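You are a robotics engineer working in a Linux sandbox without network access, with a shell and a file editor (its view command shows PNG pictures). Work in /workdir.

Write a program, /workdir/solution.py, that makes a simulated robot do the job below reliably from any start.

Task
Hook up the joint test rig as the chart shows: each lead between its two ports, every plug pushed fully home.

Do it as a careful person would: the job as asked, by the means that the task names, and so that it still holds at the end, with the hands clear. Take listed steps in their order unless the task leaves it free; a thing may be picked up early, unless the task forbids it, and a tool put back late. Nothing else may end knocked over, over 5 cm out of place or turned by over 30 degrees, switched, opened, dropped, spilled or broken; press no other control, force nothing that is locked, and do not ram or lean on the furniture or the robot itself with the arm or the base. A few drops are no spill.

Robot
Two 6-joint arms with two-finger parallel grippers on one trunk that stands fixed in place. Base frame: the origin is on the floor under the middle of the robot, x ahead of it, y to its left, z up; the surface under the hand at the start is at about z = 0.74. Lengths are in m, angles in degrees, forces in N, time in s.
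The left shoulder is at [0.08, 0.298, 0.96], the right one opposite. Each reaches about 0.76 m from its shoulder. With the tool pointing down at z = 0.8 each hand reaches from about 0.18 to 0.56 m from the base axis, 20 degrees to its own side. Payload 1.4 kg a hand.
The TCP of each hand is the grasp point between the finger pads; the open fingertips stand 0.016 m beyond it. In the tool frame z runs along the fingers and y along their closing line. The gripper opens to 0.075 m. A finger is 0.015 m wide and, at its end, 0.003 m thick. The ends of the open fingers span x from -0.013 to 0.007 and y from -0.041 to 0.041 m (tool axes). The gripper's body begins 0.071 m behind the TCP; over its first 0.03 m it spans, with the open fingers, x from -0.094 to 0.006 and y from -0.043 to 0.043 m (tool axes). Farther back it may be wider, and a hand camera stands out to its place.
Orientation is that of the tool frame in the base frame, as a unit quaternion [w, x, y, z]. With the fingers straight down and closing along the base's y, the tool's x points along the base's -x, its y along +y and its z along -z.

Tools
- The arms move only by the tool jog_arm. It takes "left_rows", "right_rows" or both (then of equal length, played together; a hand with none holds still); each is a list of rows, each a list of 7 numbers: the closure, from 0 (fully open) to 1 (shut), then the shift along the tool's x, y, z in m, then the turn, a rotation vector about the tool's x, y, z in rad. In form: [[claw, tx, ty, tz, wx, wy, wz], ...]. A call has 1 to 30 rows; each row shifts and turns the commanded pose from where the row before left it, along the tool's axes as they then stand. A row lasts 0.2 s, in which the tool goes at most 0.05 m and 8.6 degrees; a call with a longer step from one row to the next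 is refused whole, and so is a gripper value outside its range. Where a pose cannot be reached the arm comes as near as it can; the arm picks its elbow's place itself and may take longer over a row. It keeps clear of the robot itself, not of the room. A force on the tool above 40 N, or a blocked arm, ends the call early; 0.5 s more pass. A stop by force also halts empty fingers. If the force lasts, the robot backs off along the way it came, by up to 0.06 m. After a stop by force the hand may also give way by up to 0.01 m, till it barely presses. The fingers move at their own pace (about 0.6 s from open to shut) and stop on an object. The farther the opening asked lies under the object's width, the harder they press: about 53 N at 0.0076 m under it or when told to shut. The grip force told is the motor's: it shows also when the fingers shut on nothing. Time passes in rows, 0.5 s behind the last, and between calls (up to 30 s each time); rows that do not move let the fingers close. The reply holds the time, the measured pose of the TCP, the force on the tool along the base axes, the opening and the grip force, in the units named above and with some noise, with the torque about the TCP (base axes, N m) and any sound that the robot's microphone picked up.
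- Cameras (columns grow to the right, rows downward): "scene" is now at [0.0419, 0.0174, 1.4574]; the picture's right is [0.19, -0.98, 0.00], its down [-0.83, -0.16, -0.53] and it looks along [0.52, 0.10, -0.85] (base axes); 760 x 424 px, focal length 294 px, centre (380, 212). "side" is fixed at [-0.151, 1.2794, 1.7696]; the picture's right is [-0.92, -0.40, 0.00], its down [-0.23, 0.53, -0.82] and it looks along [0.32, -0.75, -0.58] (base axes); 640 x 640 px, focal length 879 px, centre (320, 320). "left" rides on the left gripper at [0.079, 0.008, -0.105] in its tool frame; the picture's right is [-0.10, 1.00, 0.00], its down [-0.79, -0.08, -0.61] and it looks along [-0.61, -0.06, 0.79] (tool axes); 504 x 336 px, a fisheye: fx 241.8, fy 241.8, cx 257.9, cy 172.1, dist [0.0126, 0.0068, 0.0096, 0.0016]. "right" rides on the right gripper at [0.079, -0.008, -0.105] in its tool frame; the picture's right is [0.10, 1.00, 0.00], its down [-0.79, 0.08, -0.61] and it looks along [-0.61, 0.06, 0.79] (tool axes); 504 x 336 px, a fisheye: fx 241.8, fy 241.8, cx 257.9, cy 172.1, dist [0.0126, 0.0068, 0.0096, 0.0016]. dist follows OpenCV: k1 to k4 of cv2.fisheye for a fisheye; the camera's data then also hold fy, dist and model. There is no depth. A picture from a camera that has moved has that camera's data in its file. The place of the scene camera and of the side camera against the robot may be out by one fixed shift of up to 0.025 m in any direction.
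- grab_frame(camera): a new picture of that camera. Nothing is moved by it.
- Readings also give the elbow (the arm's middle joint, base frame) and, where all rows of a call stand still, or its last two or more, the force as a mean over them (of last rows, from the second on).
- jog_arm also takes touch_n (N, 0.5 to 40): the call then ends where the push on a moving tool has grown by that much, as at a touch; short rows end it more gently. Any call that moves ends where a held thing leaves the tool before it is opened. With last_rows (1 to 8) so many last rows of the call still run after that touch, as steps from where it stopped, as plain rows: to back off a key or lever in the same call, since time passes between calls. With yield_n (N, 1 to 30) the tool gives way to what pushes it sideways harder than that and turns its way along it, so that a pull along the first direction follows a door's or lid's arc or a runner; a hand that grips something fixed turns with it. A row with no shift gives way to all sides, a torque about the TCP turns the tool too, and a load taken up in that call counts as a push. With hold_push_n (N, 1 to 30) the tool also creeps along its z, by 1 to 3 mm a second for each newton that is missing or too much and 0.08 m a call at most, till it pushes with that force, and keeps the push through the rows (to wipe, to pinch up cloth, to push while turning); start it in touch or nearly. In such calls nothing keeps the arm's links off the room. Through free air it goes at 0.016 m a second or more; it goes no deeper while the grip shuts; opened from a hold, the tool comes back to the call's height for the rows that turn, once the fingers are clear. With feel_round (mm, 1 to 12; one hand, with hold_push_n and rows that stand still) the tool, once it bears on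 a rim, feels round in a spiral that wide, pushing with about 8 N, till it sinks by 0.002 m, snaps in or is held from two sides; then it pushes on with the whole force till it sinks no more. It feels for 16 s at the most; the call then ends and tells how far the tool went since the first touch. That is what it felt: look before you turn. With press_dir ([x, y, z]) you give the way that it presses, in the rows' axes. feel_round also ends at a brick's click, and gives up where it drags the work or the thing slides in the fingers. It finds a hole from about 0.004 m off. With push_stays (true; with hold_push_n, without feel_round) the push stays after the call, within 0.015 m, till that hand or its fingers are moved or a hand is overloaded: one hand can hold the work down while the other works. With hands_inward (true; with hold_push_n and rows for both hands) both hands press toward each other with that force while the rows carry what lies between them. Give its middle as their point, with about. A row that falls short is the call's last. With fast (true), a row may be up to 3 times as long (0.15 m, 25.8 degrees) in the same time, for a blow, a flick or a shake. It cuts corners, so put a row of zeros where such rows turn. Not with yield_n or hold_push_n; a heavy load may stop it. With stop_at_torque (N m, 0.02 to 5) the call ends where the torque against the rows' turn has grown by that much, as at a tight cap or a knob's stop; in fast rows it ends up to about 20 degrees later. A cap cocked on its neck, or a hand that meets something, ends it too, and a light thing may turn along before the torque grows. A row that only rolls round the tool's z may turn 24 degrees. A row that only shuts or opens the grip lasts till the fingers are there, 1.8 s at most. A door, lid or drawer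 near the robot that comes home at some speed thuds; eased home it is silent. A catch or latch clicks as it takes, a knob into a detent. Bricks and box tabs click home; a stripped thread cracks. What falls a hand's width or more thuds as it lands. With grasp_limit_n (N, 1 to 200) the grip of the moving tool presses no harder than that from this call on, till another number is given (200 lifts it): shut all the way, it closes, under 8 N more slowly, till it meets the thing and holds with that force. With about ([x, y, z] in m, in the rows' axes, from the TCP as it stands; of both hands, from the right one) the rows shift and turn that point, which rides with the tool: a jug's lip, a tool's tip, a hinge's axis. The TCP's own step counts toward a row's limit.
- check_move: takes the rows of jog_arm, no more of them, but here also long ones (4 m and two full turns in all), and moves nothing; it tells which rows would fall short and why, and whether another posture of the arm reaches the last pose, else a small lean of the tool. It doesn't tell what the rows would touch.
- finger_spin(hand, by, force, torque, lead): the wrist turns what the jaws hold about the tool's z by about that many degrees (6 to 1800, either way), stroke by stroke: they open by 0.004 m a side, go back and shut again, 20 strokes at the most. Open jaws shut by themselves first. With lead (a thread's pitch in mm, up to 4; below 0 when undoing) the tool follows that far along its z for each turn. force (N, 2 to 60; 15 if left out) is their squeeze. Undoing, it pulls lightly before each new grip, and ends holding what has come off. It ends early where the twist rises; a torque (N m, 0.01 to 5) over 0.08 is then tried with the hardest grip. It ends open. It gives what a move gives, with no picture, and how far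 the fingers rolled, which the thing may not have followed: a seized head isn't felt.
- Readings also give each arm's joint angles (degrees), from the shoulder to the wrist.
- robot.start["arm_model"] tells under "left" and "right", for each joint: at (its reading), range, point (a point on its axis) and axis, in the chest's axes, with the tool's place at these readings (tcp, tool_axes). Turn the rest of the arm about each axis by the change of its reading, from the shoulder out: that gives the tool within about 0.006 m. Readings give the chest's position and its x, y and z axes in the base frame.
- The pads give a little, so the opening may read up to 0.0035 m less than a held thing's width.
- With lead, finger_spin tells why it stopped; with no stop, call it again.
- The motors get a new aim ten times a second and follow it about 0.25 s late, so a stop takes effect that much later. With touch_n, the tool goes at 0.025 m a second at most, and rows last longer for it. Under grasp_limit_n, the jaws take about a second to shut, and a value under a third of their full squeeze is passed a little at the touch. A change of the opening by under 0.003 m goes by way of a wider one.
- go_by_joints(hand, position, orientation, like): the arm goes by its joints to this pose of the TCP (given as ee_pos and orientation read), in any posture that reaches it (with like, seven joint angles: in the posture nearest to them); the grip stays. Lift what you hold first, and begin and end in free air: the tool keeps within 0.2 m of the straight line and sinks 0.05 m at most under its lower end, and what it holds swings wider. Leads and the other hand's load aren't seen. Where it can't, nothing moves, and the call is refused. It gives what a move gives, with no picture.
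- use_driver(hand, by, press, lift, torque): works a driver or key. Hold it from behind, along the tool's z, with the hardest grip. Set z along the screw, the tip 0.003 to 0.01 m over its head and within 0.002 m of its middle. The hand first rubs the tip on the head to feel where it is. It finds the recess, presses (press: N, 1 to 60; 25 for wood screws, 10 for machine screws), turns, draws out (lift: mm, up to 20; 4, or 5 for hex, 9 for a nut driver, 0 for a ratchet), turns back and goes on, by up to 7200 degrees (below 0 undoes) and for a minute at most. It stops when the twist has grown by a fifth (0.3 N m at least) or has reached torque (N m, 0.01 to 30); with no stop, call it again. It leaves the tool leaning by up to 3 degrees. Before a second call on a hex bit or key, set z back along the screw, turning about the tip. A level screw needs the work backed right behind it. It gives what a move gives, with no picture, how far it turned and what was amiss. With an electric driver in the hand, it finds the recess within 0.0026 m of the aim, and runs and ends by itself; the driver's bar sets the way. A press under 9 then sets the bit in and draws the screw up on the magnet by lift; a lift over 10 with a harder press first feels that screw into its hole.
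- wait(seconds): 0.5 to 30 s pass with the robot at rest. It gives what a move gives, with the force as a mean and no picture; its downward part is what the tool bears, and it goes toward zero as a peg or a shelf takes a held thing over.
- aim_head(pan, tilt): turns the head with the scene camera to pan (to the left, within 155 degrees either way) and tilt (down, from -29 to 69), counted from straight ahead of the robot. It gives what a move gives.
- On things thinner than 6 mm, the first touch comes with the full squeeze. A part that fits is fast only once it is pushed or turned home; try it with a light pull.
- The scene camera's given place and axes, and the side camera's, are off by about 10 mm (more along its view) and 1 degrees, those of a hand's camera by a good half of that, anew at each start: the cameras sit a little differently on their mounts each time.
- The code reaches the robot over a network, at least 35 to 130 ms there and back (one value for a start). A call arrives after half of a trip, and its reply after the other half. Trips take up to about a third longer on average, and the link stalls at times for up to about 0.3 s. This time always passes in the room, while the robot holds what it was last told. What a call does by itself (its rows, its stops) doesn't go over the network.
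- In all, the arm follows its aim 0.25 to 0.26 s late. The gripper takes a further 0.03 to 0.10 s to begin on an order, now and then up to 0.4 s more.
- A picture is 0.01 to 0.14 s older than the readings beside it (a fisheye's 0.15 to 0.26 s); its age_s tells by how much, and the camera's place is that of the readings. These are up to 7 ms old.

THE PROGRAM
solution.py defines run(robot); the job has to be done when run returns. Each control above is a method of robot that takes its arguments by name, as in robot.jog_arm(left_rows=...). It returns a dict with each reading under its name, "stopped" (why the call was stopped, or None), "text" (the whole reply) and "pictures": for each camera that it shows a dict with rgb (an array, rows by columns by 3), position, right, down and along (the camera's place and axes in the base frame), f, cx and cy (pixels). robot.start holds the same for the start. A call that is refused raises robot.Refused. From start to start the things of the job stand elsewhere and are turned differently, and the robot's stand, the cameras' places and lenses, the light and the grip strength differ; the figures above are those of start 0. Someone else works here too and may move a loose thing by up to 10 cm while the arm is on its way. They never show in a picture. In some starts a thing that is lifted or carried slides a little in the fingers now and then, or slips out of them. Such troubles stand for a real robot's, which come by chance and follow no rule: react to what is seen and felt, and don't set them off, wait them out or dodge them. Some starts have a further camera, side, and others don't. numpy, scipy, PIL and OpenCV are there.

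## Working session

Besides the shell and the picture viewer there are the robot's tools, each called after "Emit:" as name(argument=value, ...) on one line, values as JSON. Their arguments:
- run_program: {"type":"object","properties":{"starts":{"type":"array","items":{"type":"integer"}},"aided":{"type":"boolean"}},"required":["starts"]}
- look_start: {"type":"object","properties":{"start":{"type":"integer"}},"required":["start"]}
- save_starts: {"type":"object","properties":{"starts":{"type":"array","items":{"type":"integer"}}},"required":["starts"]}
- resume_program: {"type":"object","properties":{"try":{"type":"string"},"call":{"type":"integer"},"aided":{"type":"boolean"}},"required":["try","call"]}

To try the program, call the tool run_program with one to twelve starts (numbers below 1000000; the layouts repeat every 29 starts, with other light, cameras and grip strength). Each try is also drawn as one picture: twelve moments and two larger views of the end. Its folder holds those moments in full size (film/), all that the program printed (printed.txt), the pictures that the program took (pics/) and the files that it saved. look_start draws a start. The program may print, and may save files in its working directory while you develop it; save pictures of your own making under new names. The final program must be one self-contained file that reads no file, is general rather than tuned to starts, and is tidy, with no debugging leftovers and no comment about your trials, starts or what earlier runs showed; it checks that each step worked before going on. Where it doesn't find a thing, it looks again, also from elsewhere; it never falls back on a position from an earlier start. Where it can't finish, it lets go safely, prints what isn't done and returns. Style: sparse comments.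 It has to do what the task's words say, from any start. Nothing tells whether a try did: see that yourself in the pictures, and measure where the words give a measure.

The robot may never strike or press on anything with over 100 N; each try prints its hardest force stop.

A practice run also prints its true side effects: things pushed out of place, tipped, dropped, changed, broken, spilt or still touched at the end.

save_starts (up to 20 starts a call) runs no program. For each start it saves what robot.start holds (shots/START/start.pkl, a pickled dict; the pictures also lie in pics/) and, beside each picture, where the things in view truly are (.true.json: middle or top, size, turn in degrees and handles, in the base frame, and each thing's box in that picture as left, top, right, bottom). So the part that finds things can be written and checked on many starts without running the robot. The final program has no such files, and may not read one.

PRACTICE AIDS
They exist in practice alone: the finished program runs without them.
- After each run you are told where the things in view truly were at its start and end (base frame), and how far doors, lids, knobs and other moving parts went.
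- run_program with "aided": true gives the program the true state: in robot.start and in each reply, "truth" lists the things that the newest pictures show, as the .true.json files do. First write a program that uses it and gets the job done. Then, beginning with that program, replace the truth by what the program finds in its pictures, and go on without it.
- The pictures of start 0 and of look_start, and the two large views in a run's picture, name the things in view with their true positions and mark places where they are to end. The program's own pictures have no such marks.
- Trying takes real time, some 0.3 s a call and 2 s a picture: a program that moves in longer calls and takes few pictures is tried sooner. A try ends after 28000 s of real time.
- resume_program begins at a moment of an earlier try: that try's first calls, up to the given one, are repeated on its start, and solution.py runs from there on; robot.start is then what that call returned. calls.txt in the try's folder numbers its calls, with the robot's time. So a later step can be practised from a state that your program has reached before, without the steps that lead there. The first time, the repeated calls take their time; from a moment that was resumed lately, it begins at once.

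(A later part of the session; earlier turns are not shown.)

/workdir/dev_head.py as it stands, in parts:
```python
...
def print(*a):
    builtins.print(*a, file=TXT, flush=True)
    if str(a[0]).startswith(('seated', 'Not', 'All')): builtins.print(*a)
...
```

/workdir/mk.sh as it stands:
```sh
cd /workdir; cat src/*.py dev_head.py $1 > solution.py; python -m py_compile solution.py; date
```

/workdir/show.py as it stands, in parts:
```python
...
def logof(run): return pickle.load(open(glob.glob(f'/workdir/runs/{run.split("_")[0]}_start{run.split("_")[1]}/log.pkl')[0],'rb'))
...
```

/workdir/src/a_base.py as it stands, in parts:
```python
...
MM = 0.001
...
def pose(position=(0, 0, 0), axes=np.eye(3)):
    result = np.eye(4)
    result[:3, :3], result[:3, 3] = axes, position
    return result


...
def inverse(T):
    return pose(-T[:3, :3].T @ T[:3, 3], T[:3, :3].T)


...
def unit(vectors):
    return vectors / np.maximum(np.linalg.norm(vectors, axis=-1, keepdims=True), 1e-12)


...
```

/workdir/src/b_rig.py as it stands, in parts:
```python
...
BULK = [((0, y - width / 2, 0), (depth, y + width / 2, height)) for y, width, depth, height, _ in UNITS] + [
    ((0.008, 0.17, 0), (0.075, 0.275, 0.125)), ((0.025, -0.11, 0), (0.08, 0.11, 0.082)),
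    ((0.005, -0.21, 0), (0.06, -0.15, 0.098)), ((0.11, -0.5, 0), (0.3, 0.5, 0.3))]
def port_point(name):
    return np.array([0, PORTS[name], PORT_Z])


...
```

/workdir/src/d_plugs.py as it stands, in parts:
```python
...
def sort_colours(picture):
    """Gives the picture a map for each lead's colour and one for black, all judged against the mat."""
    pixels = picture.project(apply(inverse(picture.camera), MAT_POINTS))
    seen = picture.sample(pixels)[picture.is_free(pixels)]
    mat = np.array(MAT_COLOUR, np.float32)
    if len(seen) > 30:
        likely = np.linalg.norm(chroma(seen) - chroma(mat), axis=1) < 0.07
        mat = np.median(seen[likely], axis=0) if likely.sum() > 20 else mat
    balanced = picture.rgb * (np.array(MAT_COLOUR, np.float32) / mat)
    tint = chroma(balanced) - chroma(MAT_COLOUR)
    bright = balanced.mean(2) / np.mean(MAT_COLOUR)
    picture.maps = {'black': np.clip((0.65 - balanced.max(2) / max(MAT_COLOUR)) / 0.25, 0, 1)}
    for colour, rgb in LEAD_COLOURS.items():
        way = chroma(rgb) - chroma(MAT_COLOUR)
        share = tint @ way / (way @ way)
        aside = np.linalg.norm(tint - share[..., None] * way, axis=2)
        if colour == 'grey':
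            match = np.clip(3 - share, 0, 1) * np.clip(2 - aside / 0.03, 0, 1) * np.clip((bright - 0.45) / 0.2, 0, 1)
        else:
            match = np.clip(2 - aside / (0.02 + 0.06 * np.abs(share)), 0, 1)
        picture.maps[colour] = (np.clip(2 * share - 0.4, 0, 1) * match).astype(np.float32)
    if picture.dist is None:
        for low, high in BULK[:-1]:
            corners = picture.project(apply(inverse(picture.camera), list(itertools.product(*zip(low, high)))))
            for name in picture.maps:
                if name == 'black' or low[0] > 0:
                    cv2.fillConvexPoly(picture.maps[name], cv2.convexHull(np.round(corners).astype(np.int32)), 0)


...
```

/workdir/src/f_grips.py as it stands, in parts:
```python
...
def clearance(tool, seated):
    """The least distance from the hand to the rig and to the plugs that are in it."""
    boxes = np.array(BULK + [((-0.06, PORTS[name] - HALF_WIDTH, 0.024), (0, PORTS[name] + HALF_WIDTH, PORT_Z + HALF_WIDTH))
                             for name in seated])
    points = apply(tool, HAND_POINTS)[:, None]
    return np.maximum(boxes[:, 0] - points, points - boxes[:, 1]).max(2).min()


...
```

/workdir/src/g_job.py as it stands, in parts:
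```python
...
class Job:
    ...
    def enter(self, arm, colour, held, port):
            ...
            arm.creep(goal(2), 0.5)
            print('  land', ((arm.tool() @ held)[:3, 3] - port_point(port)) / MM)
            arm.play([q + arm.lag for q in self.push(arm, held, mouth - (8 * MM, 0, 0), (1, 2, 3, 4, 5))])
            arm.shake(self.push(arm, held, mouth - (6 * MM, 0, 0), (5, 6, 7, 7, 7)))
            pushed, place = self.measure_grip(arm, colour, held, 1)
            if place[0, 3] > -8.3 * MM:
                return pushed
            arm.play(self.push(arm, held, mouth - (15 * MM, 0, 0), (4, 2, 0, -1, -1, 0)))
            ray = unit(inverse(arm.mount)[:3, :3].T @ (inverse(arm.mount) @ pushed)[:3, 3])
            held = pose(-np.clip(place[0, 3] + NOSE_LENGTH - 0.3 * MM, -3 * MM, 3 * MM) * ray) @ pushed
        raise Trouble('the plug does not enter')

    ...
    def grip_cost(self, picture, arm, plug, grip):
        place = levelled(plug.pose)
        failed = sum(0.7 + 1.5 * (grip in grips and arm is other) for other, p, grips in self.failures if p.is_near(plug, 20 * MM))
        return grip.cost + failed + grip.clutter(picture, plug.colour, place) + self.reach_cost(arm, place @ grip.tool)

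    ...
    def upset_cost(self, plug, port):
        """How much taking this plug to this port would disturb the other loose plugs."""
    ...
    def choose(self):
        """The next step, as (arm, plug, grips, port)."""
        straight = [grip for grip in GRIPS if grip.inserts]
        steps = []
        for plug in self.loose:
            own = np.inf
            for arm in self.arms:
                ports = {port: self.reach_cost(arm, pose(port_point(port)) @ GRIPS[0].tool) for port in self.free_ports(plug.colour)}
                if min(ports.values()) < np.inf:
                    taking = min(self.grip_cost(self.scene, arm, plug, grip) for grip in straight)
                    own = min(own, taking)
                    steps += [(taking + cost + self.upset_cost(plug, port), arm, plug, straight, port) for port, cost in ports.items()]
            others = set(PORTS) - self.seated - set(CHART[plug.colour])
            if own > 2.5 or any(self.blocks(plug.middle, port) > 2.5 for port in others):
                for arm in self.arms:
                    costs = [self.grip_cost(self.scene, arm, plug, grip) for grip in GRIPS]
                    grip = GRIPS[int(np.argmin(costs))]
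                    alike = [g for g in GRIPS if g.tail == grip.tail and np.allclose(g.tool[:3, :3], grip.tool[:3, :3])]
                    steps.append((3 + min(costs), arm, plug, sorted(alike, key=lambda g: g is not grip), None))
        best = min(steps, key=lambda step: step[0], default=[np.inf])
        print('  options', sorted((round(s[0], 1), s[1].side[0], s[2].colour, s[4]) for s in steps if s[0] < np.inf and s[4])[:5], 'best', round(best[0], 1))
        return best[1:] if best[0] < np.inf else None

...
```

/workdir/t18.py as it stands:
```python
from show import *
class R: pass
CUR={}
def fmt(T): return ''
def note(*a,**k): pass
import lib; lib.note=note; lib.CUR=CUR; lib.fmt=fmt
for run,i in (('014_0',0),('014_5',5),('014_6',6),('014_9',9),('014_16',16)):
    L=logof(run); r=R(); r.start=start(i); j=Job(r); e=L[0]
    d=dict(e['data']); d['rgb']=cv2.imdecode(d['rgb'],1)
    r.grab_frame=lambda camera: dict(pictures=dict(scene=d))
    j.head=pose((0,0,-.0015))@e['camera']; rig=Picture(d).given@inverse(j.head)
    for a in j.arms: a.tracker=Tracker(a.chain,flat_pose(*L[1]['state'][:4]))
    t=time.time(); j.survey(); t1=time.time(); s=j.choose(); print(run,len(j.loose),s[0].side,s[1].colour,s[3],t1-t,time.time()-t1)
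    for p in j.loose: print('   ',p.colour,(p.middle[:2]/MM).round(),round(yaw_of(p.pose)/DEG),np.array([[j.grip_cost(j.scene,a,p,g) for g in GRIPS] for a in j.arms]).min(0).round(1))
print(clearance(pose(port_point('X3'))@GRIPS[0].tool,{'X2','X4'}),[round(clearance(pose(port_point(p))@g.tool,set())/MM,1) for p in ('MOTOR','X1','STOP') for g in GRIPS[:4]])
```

```bash
cd /workdir && python - <<'E'
import re
p='src/d_plugs.py'; s=open(p).read()
s=s.replace("""    if picture.dist is None:
        for low, high in BULK[:-1]:""","""    # Where orange or yellow blends into the mat it passes through grey.
    warm = cv2.dilate(picture.maps['orange'] + picture.maps['yellow'], np.ones((5, 5), np.uint8))
    picture.maps['grey'] *= np.clip(1 - 2 * warm, 0, 1)
    picture.maps['orange'] *= 1 - picture.maps['yellow']
    if picture.dist is None:
        for low, high in BULK[:-1]:""")
open(p,'w').write(s)
p='src/g_job.py'; s=open(p).read()
s=s.replace("""                    taking = min(self.grip_cost(self.scene, arm, plug, grip) for grip in straight)
                    own = min(own, taking)
                    steps += [(taking + cost + self.upset_cost(plug, port), arm, plug, straight, port) for port, cost in ports.items()]
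""","""                    taking = {grip: self.grip_cost(self.scene, arm, plug, grip) for grip in straight}
                    own = min(own, *taking.values())
                    for port, cost in ports.items():
                        grips = [g for g in straight if clearance(pose(port_point(port)) @ g.tool, ()) > 3 * MM]
                        steps.append((min(map(taking.get, grips)) + cost + self.upset_cost(plug, port), arm, plug, grips, port))
""")
s=s.replace("ray = unit(inverse(arm.mount)[:3, :3].T @ (inverse(arm.mount) @ pushed)[:3, 3])","ray = unit(pushed[:3, 3] - arm.mount[:3, 3])")
s=s.replace("sorted((round(s[0], 1), s[1]","sorted((round(float(s[0]), 1), s[1]")
open(p,'w').write(s)
E
python t18.py | grep -v '^    [gb]' | cut -c1-150 | head -20; sh mk.sh
```

```text
  options [(0.5, 'l', 'grey', 'BRAKE'), (1.5, 'r', 'yellow', 'STOP'), (2.1, 'l', 'grey', 'BRAKE'), (2.5, 'l', 'blue', 'X5'), (3.0, 'r', 'yellow', 'STO
014_0 10 left grey BRAKE 1.5005075931549072 1.8875622749328613
    orange [-154.  -10.] 9 [0.  0.2 0.2 0.4 0.5 1.  0.5 inf inf inf 1.6 inf]
    orange [-167.   69.] 9 [0.2 0.3 0.7 1.1 0.6 1.  0.8 inf inf inf 3.  inf]
    yellow [ -56. -252.] -33 [0.1 0.5 0.3 0.5 0.8 0.9 0.6 inf inf inf 2.7 inf]
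    yellow [ -98. -321.] -33 [0.1 0.5 0.2 0.6 0.8 1.5 0.5 inf inf inf 2.8 inf]
  options [(0.1, 'l', 'orange', 'X1'), (0.9, 'r', 'orange', 'X1'), (1.2, 'r', 'blue', 'X5'), (1.2, 'r', 'yellow', 'STOP'), (1.6, 'l', 'blue', 'X5')] b
014_5 10 left orange X1 1.6276898384094238 2.4496259689331055
    orange [-58. 159.] -18 [0.1 0.3 0.3 0.5 inf inf inf inf inf inf 1.9 inf]
    orange [-77.  87.] -15 [0.1 0.3 0.3 0.4 0.6 1.5 0.6 inf inf inf 1.7 3.7]
    yellow [ -64. -223.] -3 [0.1 0.4 0.4 0.8 inf inf inf inf inf inf 2.9 inf]
    yellow [ -70. -303.] -6 [0.5 0.8 0.7 1.1 1.  1.2 1.  inf inf inf 2.8 inf]
  options [(0.8, 'r', 'yellow', 'STOP'), (1.5, 'l', 'grey', 'BRAKE'), (2.6, 'r', 'yellow', 'STOP'), (2.7, 'l', 'orange', 'MOTOR'), (3.2, 'r', 'yellow'
014_6 10 right yellow STOP 1.6000456809997559 2.5917184352874756
    orange [-171.  166.] 3 [0.1 0.3 0.3 0.5 0.6 0.9 0.6 inf inf inf 2.  inf]
    orange [-137.   97.] 3 [0.4 0.5 0.6 0.8 0.8 0.9 0.9 inf inf inf 1.7 inf]
    yellow [ -66. -339.] 24 [1.1 1.2 1.6 2.  1.5 1.3 1.7 inf inf inf 3.5 inf]
    yellow [ -96. -267.] 24 [0.8 1.  1.1 1.2 1.3 1.3 1.4 inf inf inf 2.8 inf]
  options [(0.0, 'l', 'orange', 'X1'), (1.4, 'l', 'orange', 'MOTOR'), (1.8, 'l', 'yellow', 'X4'), (2.5, 'l', 'grey', 'X3'), (3.0, 'r', 'yellow', 'STOP
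014_9 10 left orange X1 0.9665732383728027 1.9036962985992432
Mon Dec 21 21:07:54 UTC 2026
```

Emit:
run_program(starts=[0,5,6,9,16], aided=true)

```text
start 0: the program ran to its end; ended at 636 s after 406 calls; force stops 0; side effects: none; picture: runs/016_start0/film.png
truly, at the start (base frame, m): orange lead middle [0.264, 0.119, 0.743]; orange plug middle [0.383, 0.179, 0.748], turned -81.0 degrees; orange plug middle [0.396, 0.1, 0.748], turned -81.0 degrees; green lead middle [0.306, -0.05, 0.745]; green plug middle [0.425, 0.021, 0.748], turned -74.0 degrees; green plug middle [0.431, -0.057, 0.749], turned -75.0 degrees; grey lead middle [0.263, 0.332, 0.743]; grey plug middle [0.378, 0.398, 0.748], turned -78.0 degrees; grey plug middle [0.395, 0.32, 0.748], turned -78.0 degrees; yellow lead middle [0.363, -0.112, 0.744]; yellow plug middle [0.492, -0.144, 0.748], turned -122.0 degrees; yellow plug middle [0.451, -0.212, 0.748], turned -121.0 degrees; blue lead middle [0.37, 0.21, 0.746]; blue plug middle [0.499, 0.181, 0.748], turned -122.0 degrees; blue plug middle [0.457, 0.113, 0.748], turned -122.0 degrees; manifold middle [0.308, -0.348, 0.746], turned -80.0 degrees
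truly, at the end (base frame, m): orange lead middle [0.415, 0.27, 0.757]; orange plug middle [0.534, 0.373, 0.775], turned -88.0 degrees; orange plug middle [0.533, 0.196, 0.775], turned -88.0 degrees; green lead middle [0.384, 0.016, 0.766]; green plug middle [0.532, 0.151, 0.775], turned -84.0 degrees; green plug middle [0.239, -0.112, 0.751], turned -45.0 degrees; grey lead middle [0.435, 0.184, 0.758]; grey plug middle [0.533, 0.108, 0.775], turned -88.0 degrees; grey plug middle [0.533, 0.283, 0.775], turned -87.0 degrees; yellow lead middle [0.428, -0.025, 0.765]; yellow plug middle [0.533, -0.071, 0.774], turned -90.0 degrees; yellow plug middle [0.533, 0.064, 0.775], turned -86.0 degrees; blue lead middle [0.381, -0.003, 0.757]; blue plug middle [0.456, 0.016, 0.749], turned -100.0 degrees; blue plug middle [0.533, 0.02, 0.775], turned -88.0 degrees; coupling middle [0.308, -0.468, 0.749], turned -70.0 degrees
seated 9 missing {'SUPPLY'}

start 5: the program ran to its end; ended at 725 s after 450 calls; force stops 0; side effects: none; picture: runs/016_start5/film.png
truly, at the start (base frame, m): orange lead middle [0.309, 0.165, 0.745]; orange plug middle [0.44, 0.166, 0.748], turned -107.0 degrees; orange plug middle [0.421, 0.094, 0.748], turned -106.0 degrees; green lead middle [0.271, -0.07, 0.744]; green plug middle [0.405, -0.106, 0.748], turned -121.0 degrees; green plug middle [0.352, -0.166, 0.748], turned -118.0 degrees; grey lead middle [0.256, 0.208, 0.744]; grey plug middle [0.34, 0.312, 0.748], turned -55.0 degrees; grey plug middle [0.372, 0.256, 0.749], turned -49.0 degrees; yellow lead middle [0.307, -0.245, 0.744]; yellow plug middle [0.436, -0.214, 0.748], turned -94.0 degrees; yellow plug middle [0.431, -0.293, 0.748], turned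 -94.0 degrees; blue lead middle [0.279, -0.031, 0.747]; blue plug middle [0.391, 0.04, 0.748], turned -75.0 degrees; blue plug middle [0.407, -0.027, 0.749], turned -70.0 degrees; manifold middle [0.258, -0.448, 0.746], turned -80.0 degrees
truly, at the end (base frame, m): orange lead middle [0.363, 0.185, 0.757]; orange plug middle [0.484, 0.274, 0.775], turned -90.0 degrees; orange plug middle [0.484, 0.097, 0.775], turned -90.0 degrees; green lead middle [0.333, 0.008, 0.759]; green plug middle [0.422, 0.133, 0.751], turned -76.0 degrees; green plug middle [0.471, -0.046, 0.75], turned -88.0 degrees; grey lead middle [0.364, 0.104, 0.759]; grey plug middle [0.483, 0.009, 0.775], turned -91.0 degrees; grey plug middle [0.483, 0.184, 0.774], turned 90.0 degrees; yellow lead middle [0.383, -0.069, 0.767]; yellow plug middle [0.483, -0.17, 0.775], turned -93.0 degrees; yellow plug middle [0.483, -0.035, 0.775], turned -91.0 degrees; blue lead middle [0.378, -0.168, 0.771]; blue plug middle [0.483, -0.271, 0.775], turned -90.0 degrees; blue plug middle [0.483, -0.079, 0.774], turned -89.0 degrees; manifold middle [0.258, -0.448, 0.746], turned -80.0 degrees
seated 8 missing {'X2', 'ENCODER'}

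start 6: the program ran to its end; ended at 724 s after 462 calls; force stops 0; side effects: none; picture: runs/016_start6/film.png
truly, at the start (base frame, m): orange lead middle [0.27, 0.127, 0.745]; orange plug middle [0.379, 0.179, 0.748], turned -85.0 degrees; orange plug middle [0.411, 0.111, 0.748], turned -87.0 degrees; green lead middle [0.362, -0.035, 0.744]; green plug middle [0.49, 0.002, 0.748], turned -92.0 degrees; green plug middle [0.488, -0.078, 0.748], turned -92.0 degrees; grey lead middle [0.301, 0.218, 0.745]; grey plug middle [0.424, 0.286, 0.748], turned -73.0 degrees; grey plug middle [0.425, 0.2, 0.748], turned -80.0 degrees; yellow lead middle [0.346, -0.337, 0.744]; yellow plug middle [0.448, -0.252, 0.748], turned -68.0 degrees; yellow plug middle [0.478, -0.326, 0.748], turned -68.0 degrees; blue lead middle [0.355, 0.106, 0.744]; blue plug middle [0.494, 0.104, 0.748], turned -103.0 degrees; blue plug middle [0.461, 0.049, 0.748], turned -98.0 degrees; manifold middle [0.308, -0.448, 0.746], turned -80.0 degrees
truly, at the end (base frame, m): orange lead middle [0.416, 0.167, 0.758]; orange plug middle [0.534, 0.273, 0.775], turned -88.0 degrees; orange plug middle [0.533, 0.096, 0.775], turned -88.0 degrees; green lead middle [0.424, 0.131, 0.77]; green plug middle [0.533, 0.053, 0.775], turned -91.0 degrees; green plug middle [0.533, 0.228, 0.775], turned -89.0 degrees; grey lead middle [0.395, 0.225, 0.75]; grey plug middle [0.489, 0.338, 0.748], turned -55.0 degrees; grey plug middle [0.533, 0.184, 0.775], turned -90.0 degrees; yellow lead middle [0.424, -0.104, 0.761]; yellow plug middle [0.533, -0.171, 0.775], turned -91.0 degrees; yellow plug middle [0.533, -0.036, 0.776], turned -89.0 degrees; blue lead middle [0.428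, -0.17, 0.772]; blue plug middle [0.533, -0.271, 0.775], turned -90.0 degrees; blue plug middle [0.533, -0.079, 0.775], turned -90.0 degrees; manifold middle [0.308, -0.448, 0.746], turned -80.0 degrees
seated 9 missing {'X3'}

start 9: the program ran to its end; ended at 709 s after 437 calls; force stops 0; side effects: none; picture: runs/016_start9/film.png
truly, at the start (base frame, m): orange lead middle [0.354, 0.222, 0.744]; orange plug middle [0.47, 0.283, 0.748], turned -81.0 degrees; orange plug middle [0.489, 0.205, 0.748], turned -80.0 degrees; green lead middle [0.359, 0.021, 0.744]; green plug middle [0.492, 0.019, 0.748], turned -108.0 degrees; green plug middle [0.466, -0.057, 0.748], turned -108.0 degrees; grey lead middle [0.242, 0.255, 0.743]; grey plug middle [0.352, 0.326, 0.748], turned -76.0 degrees; grey plug middle [0.377, 0.237, 0.749], turned -82.0 degrees; yellow lead middle [0.278, -0.052, 0.744]; yellow plug middle [0.41, -0.016, 0.749], turned -88.0 degrees; yellow plug middle [0.399, -0.091, 0.748], turned -89.0 degrees; blue lead middle [0.335, 0.174, 0.748]; blue plug middle [0.469, 0.145, 0.749], turned -117.0 degrees; blue plug middle [0.42, 0.078, 0.748], turned -119.0 degrees; manifold middle [0.308, -0.348, 0.746], turned -80.0 degrees
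truly, at the end (base frame, m): orange lead middle [0.413, 0.284, 0.756]; orange plug middle [0.534, 0.374, 0.775], turned -90.0 degrees; orange plug middle [0.534, 0.197, 0.775], turned -90.0 degrees; green lead middle [0.405, 0.109, 0.751]; green plug middle [0.501, 0.065, 0.748], turned -125.0 degrees; green plug middle [0.533, 0.153, 0.775], turned -88.0 degrees; grey lead middle [0.432, 0.199, 0.763]; grey plug middle [0.533, 0.109, 0.775], turned -90.0 degrees; grey plug middle [0.533, 0.284, 0.775], turned -90.0 degrees; yellow lead middle [0.412, 0.014, 0.759]; yellow plug middle [0.532, 0.065, 0.775], turned -90.0 degrees; yellow plug middle [0.533, -0.071, 0.775], turned -91.0 degrees; blue lead middle [0.445, -0.093, 0.764]; blue plug middle [0.533, -0.171, 0.775], turned -91.0 degrees; blue plug middle [0.533, 0.02, 0.775], turned -88.0 degrees; coupling middle [0.308, -0.468, 0.749], turned -70.0 degrees
seated 9 missing {'ENCODER'}

start 16: the program ran to its end; ended at 686 s after 408 calls; force stops 0; side effects: none; picture: runs/016_start16/film.png
truly, at the start (base frame, m): orange lead middle [0.321, 0.241, 0.745]; orange plug middle [0.449, 0.195, 0.749], turned -124.0 degrees; orange plug middle [0.407, 0.149, 0.748], turned -119.0 degrees; green lead middle [0.292, -0.05, 0.744]; green plug middle [0.389, 0.04, 0.749], turned -64.0 degrees; green plug middle [0.423, -0.032, 0.748], turned -64.0 degrees; grey lead middle [0.345, 0.277, 0.745]; grey plug middle [0.458, 0.342, 0.748], turned -77.0 degrees; grey plug middle [0.474, 0.28, 0.748], turned -73.0 degrees; yellow lead middle [0.379, -0.279, 0.744]; yellow plug middle [0.496, -0.217, 0.748], turned -80.0 degrees; yellow plug middle [0.51, -0.296, 0.748], turned -80.0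 degrees; blue lead middle [0.371, 0.045, 0.744]; blue plug middle [0.492, 0.054, 0.748], turned -91.0 degrees; blue plug middle [0.491, -0.026, 0.748], turned -92.0 degrees; manifold middle [0.308, -0.398, 0.746], turned -80.0 degrees
truly, at the end (base frame, m): orange lead middle [0.381, 0.087, 0.775]; orange plug middle [0.411, -0.071, 0.771], turned -1.0 degrees; orange plug middle [0.533, 0.147, 0.775], turned -92.0 degrees; green lead middle [0.376, 0.077, 0.75]; green plug middle [0.533, 0.103, 0.775], turned -90.0 degrees; green plug middle [0.436, -0.049, 0.748], turned -127.0 degrees; grey lead middle [0.416, 0.137, 0.76]; grey plug middle [0.533, 0.234, 0.775], turned -89.0 degrees; grey plug middle [0.533, 0.059, 0.775], turned -92.0 degrees; yellow lead middle [0.427, -0.061, 0.759]; yellow plug middle [0.533, -0.121, 0.775], turned -91.0 degrees; yellow plug middle [0.533, 0.014, 0.775], turned -89.0 degrees; blue lead middle [0.427, -0.114, 0.775]; blue plug middle [0.533, -0.221, 0.775], turned -90.0 degrees; blue plug middle [0.533, -0.029, 0.775], turned -90.0 degrees; manifold middle [0.308, -0.398, 0.746], turned -80.0 degrees
seated 8 missing {'ENCODER', 'MOTOR'}
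```

```bash
cd /workdir && for i in 0 5 6 9 16; do echo == $i; grep -E '^(left|right|TROUBLE|  giving|  lay|    heard)' runs/016_start$i/log.txt | cut -c1-110 | sed 's/ 8.3 0.0 -*0.0 / /; s/ 8.4 0.0 -*0.0 / /' | awk '{printf "%s; ", $0} END{print ""}' | sed 's/; \(left\|right\) /\n\1 /g'; done
```

```text
== 0
left grey BRAKE [-136.8 214.2 12.0]
right yellow STOP [-43.0 -260.4 -33.0]
left blue X5 [-78.0 -2.4 -33.0]
left grey X3 [-154.0 323.8 63.0]
left orange MOTOR [-146.5 35.2 -3.0]
left orange X1 [-138.7 -14.2 -66.0]
left green X2 [-111.8 -88.8 12.0]
left green ENCODER [-90.0 -150.8 -39.0]
right yellow None [-84.0 -329.4 -33.0];   lay down at [-84.5 -124.0 0.0]
left yellow X4 [-66.6 -124.2 30.0]
left blue None [-74.0 175.8 39.0]; TROUBLE left blue None the plug is not where it was
left blue None [-75.0 175.8 39.0]; TROUBLE left blue None the fingers shut to 5.7 mm
left blue None [-59.0 198.0 45.0]; TROUBLE left blue None the plug lies otherwise
left blue None [-58.0 196.4 8.6 0.0 0.0 41.2]; TROUBLE left blue None the plug was lost from sight
left blue None [-57.9 196.0 8.5 0.0 0.0 40.2];   lay down at [-109.5 -223.0 0.0];     heard: pop; 
== 5
left orange X1 [-62.0 83.0 -15.0]
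right blue X5 [-76.5 -33.4 21.0]
right yellow STOP [-47.6 -225.6 -6.0]
right yellow X4 [-51.7 -306.4 -9.0]
right blue SUPPLY [-92.5 32.6 21.0]
left green X2 [-81.2 -122.0 -27.0]; TROUBLE left green X2 the plug is not where it was
right green X2 [-81.2 -122.0 -27.0]; TROUBLE right green X2 the plug is not where it was
left orange MOTOR [-40.8 154.7 -24.0]
left green X2 [-81.2 -122.0 -27.0]; TROUBLE left green X2 the plug is not where it was
left grey X3 [-147.0 312.8 39.0]
left grey BRAKE [-98.6 298.0 57.0]
right green X2 [-81.5 -124.1 -36.0];   giving up: the plug has slipped;   lay down at [-59.5 52.0 0.0]; TROUBLE right green X2 the plug has slipped
left green X2 [-73.6 41.8 30.0];   giving up: the plug has slipped;   lay down at [-59.5 217.0 0.0]; TROUBLE left green X2 the plug has slipped
left green X2 [-75.0 223.8 39.0];   giving up: the plug has slipped;   lay down at [-59.5 52.0 0.0]; TROUBLE left green X2 the plug has slipped
right green X2 [-57.5 60.0 0.0]; TROUBLE right green X2 the plug is not where it was
left green X2 [-57.5 60.0 0.0]; TROUBLE left green X2 the plug is not where it was
right green X2 [-57.5 60.0 0.0]; TROUBLE right green X2 the plug is not where it was
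left green X2 [-57.5 60.0 0.0]; TROUBLE left green X2 the plug is not where it was
right green X2 [-57.5 60.0 0.0]; TROUBLE right green X2 the plug is not where it was
left green None [-57.5 60.0 0.0]; TROUBLE left green None the plug is not clearly seen
left green None [-57.5 60.0 0.0]; TROUBLE left green None the plug is not where it was
right green None [-57.5 60.0 0.0]; TROUBLE right green None the plug is not where it was
left green X2 [-57.5 60.0 0.0]; TROUBLE left green X2 the plug is not where it was
right green X2 [-57.5 60.0 0.0];   giving up: the plug has slipped;   lay down at [-59.5 129.0 0.0]; TROUBLE right green X2 the plug has slipped; 
== 6
right yellow STOP [-83.8 -259.7 24.0]
right yellow X4 [-48.3 -340.8 -18.0]
left grey BRAKE [-106.6 190.6 6.0]
left orange MOTOR [-155.6 168.6 6.0]
right green None [-43.5 -92.8 -3.0];   lay down at [-109.5 -14.0 0.0]
right blue X5 [-72.7 35.6 -9.0]
left green X2 [-77.8 -15.3 -24.0]
left orange X1 [-98.6 53.0 -57.0]
left blue None [-40.6 120.8 30.0];   lay down at [-109.5 -3.0 0.0]
right blue SUPPLY [-96.2 16.0 27.0]
right grey None [-254.4 -360.6 -174.0]; TROUBLE right grey None the plug is not clearly seen
right grey X3 [-251.6 -358.4 6.0]; TROUBLE right grey X3 the plug is not where it was
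right grey X3 [-251.6 -358.4 6.0]; TROUBLE right grey X3 the plug is not where it was
left green None [-107.0 -116.0 -45.0]; TROUBLE left green None the plug was lost from sight
right grey None [-254.4 -360.6 -174.0]; TROUBLE right grey None the plug is not clearly seen
right grey None [-284.5 -360.8 -177.0]; TROUBLE right grey None the plug is not clearly seen
right grey X3 [-0.6 -352.4 6.0]; TROUBLE right grey X3 the plug is not clearly seen
right green None [-106.2 -114.6 8.7 0.0 0.0 -45.1];   lay down at [-109.5 8.0 0.0]
left green ENCODER [-84.5 -58.1 -36.0]
right grey X3 [-0.6 -352.4 6.0]; TROUBLE right grey X3 the plug is not clearly seen
right grey None [-274.5 -360.8 -177.0]; TROUBLE right grey None the plug is not where it was
right grey None [-284.5 -360.8 -177.0]; TROUBLE right grey None the plug is not clearly seen
right grey None [-274.5 -360.8 -177.0]; TROUBLE right grey None the plug is not clearly seen
right grey None [-252.6 -358.4 6.0]; TROUBLE right grey None the plug is not clearly seen; 
== 9
left orange X1 [-42.6 99.6 6.0]
left orange MOTOR [-60.5 179.0 0.0]
left grey BRAKE [-177.0 229.0 15.0];   giving up: the plug has slipped;   lay down at [-59.5 173.0 0.0]; TROUBLE left grey BRAKE the plug has slipped
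left yellow X4 [-123.6 -120.4 6.0]
left green None [-66.3 -168.8 -18.0];   lay down at [-109.5 -124.0 0.0]
right yellow STOP [-129.2 -224.0 -51.0]
left green None [-42.5 -92.6 -21.0];   lay down at [-84.5 -80.0 0.0]
left blue X5 [-115.0 -32.4 -33.0]
left blue None [-54.3 49.8 18.0];   lay down at [-109.5 -223.0 0.0];     heard: thud
left green X2 [-86.8 -87.3 -24.0]; TROUBLE left green X2 stopped in row 9 (left hand): the held thing left the tool; the commanded pose is now th
right blue SUPPLY [-91.6 -206.0 -57.0];   giving up: the plug sits askew in the fingers;   lay down at [-59.5 -278.0 0.0]; TROUBLE right blue SUPPLY the plug sits askew in the fingers
right blue SUPPLY [-72.6 -291.5 -48.0]
left green X2 [-100.5 -145.6 -21.0]
left grey X3 [-63.3 173.2 -18.0]
left grey BRAKE [-135.0 171.5 90.0]; 
== 16
right yellow STOP [-36.7 -274.6 9.0]
left green X2 [-146.2 -16.0 27.0]
left orange X1 [-129.0 82.6 -33.0]
right yellow X4 [-22.5 -357.6 -21.0]
right blue X5 [-41.5 -87.8 -3.0]
right blue SUPPLY [-38.5 -6.2 3.0]
left grey X3 [-54.8 227.3 24.0]
left grey BRAKE [-86.6 270.0 57.0]
left orange MOTOR [-36.9 153.5 54.0];   giving up: the plug sits askew in the fingers;   lay down at [-59.5 261.0 0.0]; TROUBLE left orange MOTOR the plug sits askew in the fingers
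left green ENCODER [-99.0 -114.4 -33.0]; TROUBLE left green ENCODER stopped in row 19 (left hand): the held thing left the tool; the commanded pose is 
left orange MOTOR [-120.0 -145.5 -90.0]; TROUBLE left orange MOTOR the plug is not where it was
left orange MOTOR [-120.0 -145.5 -90.0]; TROUBLE left orange MOTOR the plug is not where it was
left orange None [-120.0 -145.5 -90.0]; TROUBLE left orange None the plug is not where it was
right orange None [-120.0 -145.5 -90.0]; TROUBLE right orange None the plug is not where it was
right orange None [-120.8 -145.5 -93.0]; TROUBLE right orange None the plug is not where it was
left orange None [-120.8 -145.5 -93.0]; TROUBLE left orange None the plug is not where it was
right orange None [-120.0 -145.5 -90.0]; TROUBLE right orange None the plug is not where it was
right orange None [-120.8 -145.5 -93.0]; TROUBLE right orange None the plug is not where it was
left orange None [-120.8 -145.5 -93.0]; TROUBLE left orange None the plug is not where it was
right orange None [-120.0 -145.5 -90.0]; TROUBLE right orange None the plug is not where it was
right orange None [-120.8 -145.5 -93.0]; TROUBLE right orange None the plug is not where it was
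left orange None [-120.8 -145.5 -93.0]; TROUBLE left orange None the plug is not where it was
right orange None [-120.0 -145.5 -90.0]; TROUBLE right orange None the plug is not where it was
right orange None [-120.8 -145.5 -93.0]; TROUBLE right orange None the plug is not where it was; 
```

```bash
cd /workdir && python - <<'E'
from show import *
ims=[]
for run in ('016_0','016_5','016_6','016_9','016_16'):
    L=logof(run); idx=[k for k,e in enumerate(L) if e['tag']=='survey']
    print(run,idx)
E
python show.py 016_0 survey 1.32
```

```text
016_0 [0, 10, 20, 30, 40, 50, 61, 71, 81, 85, 95, 97, 101, 103, 107, 111]
016_5 [0, 10, 20, 30, 40, 52, 54, 56, 66, 68, 78, 88, 96, 105, 111, 113, 115, 117, 119, 121, 123, 125, 127, 129]
016_6 [0, 10, 20, 30, 40, 44, 55, 67, 77, 81, 91, 93, 95, 97, 102, 104, 106, 108, 112, 122, 124, 126, 128, 130]
016_9 [0, 10, 20, 28, 38, 42, 52, 56, 66, 70, 76, 84, 94, 104, 115, 125]
016_16 [0, 10, 20, 30, 40, 50, 62, 72, 82, 89, 90, 92, 94, 96, 98, 100, 102, 104, 106, 108, 110, 112, 114, 116]
```

View /workdir/v/a.png

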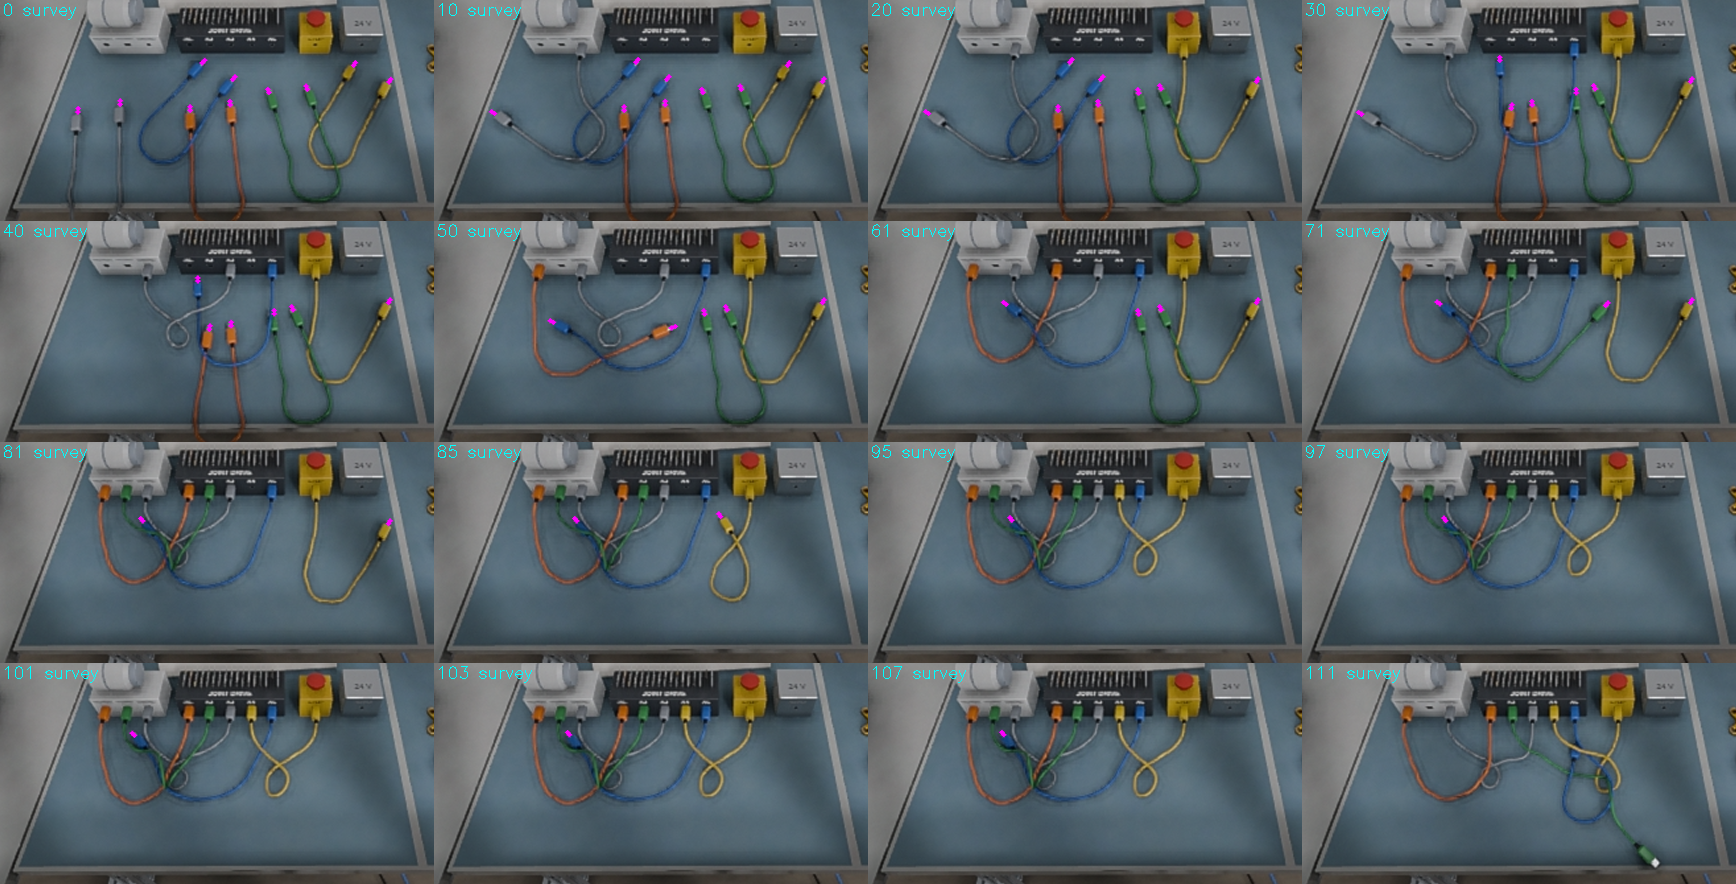

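```bash
cd /workdir && python show.py 016_5 "[0, 10, 20, 30, 40, 52, 66, 78, 88, 96, 105, 111]" 016_6 "[0, 10, 20, 30, 40, 44, 55, 67, 77, 81, 91,122]" 1.32; cp v/a.png v/b.png;  python show.py 016_9 survey 016_16 "[0, 10, 20, 30, 40, 50, 62, 72, 82, 89, 90, 92]" 1.32
```

```text
(no output)
```

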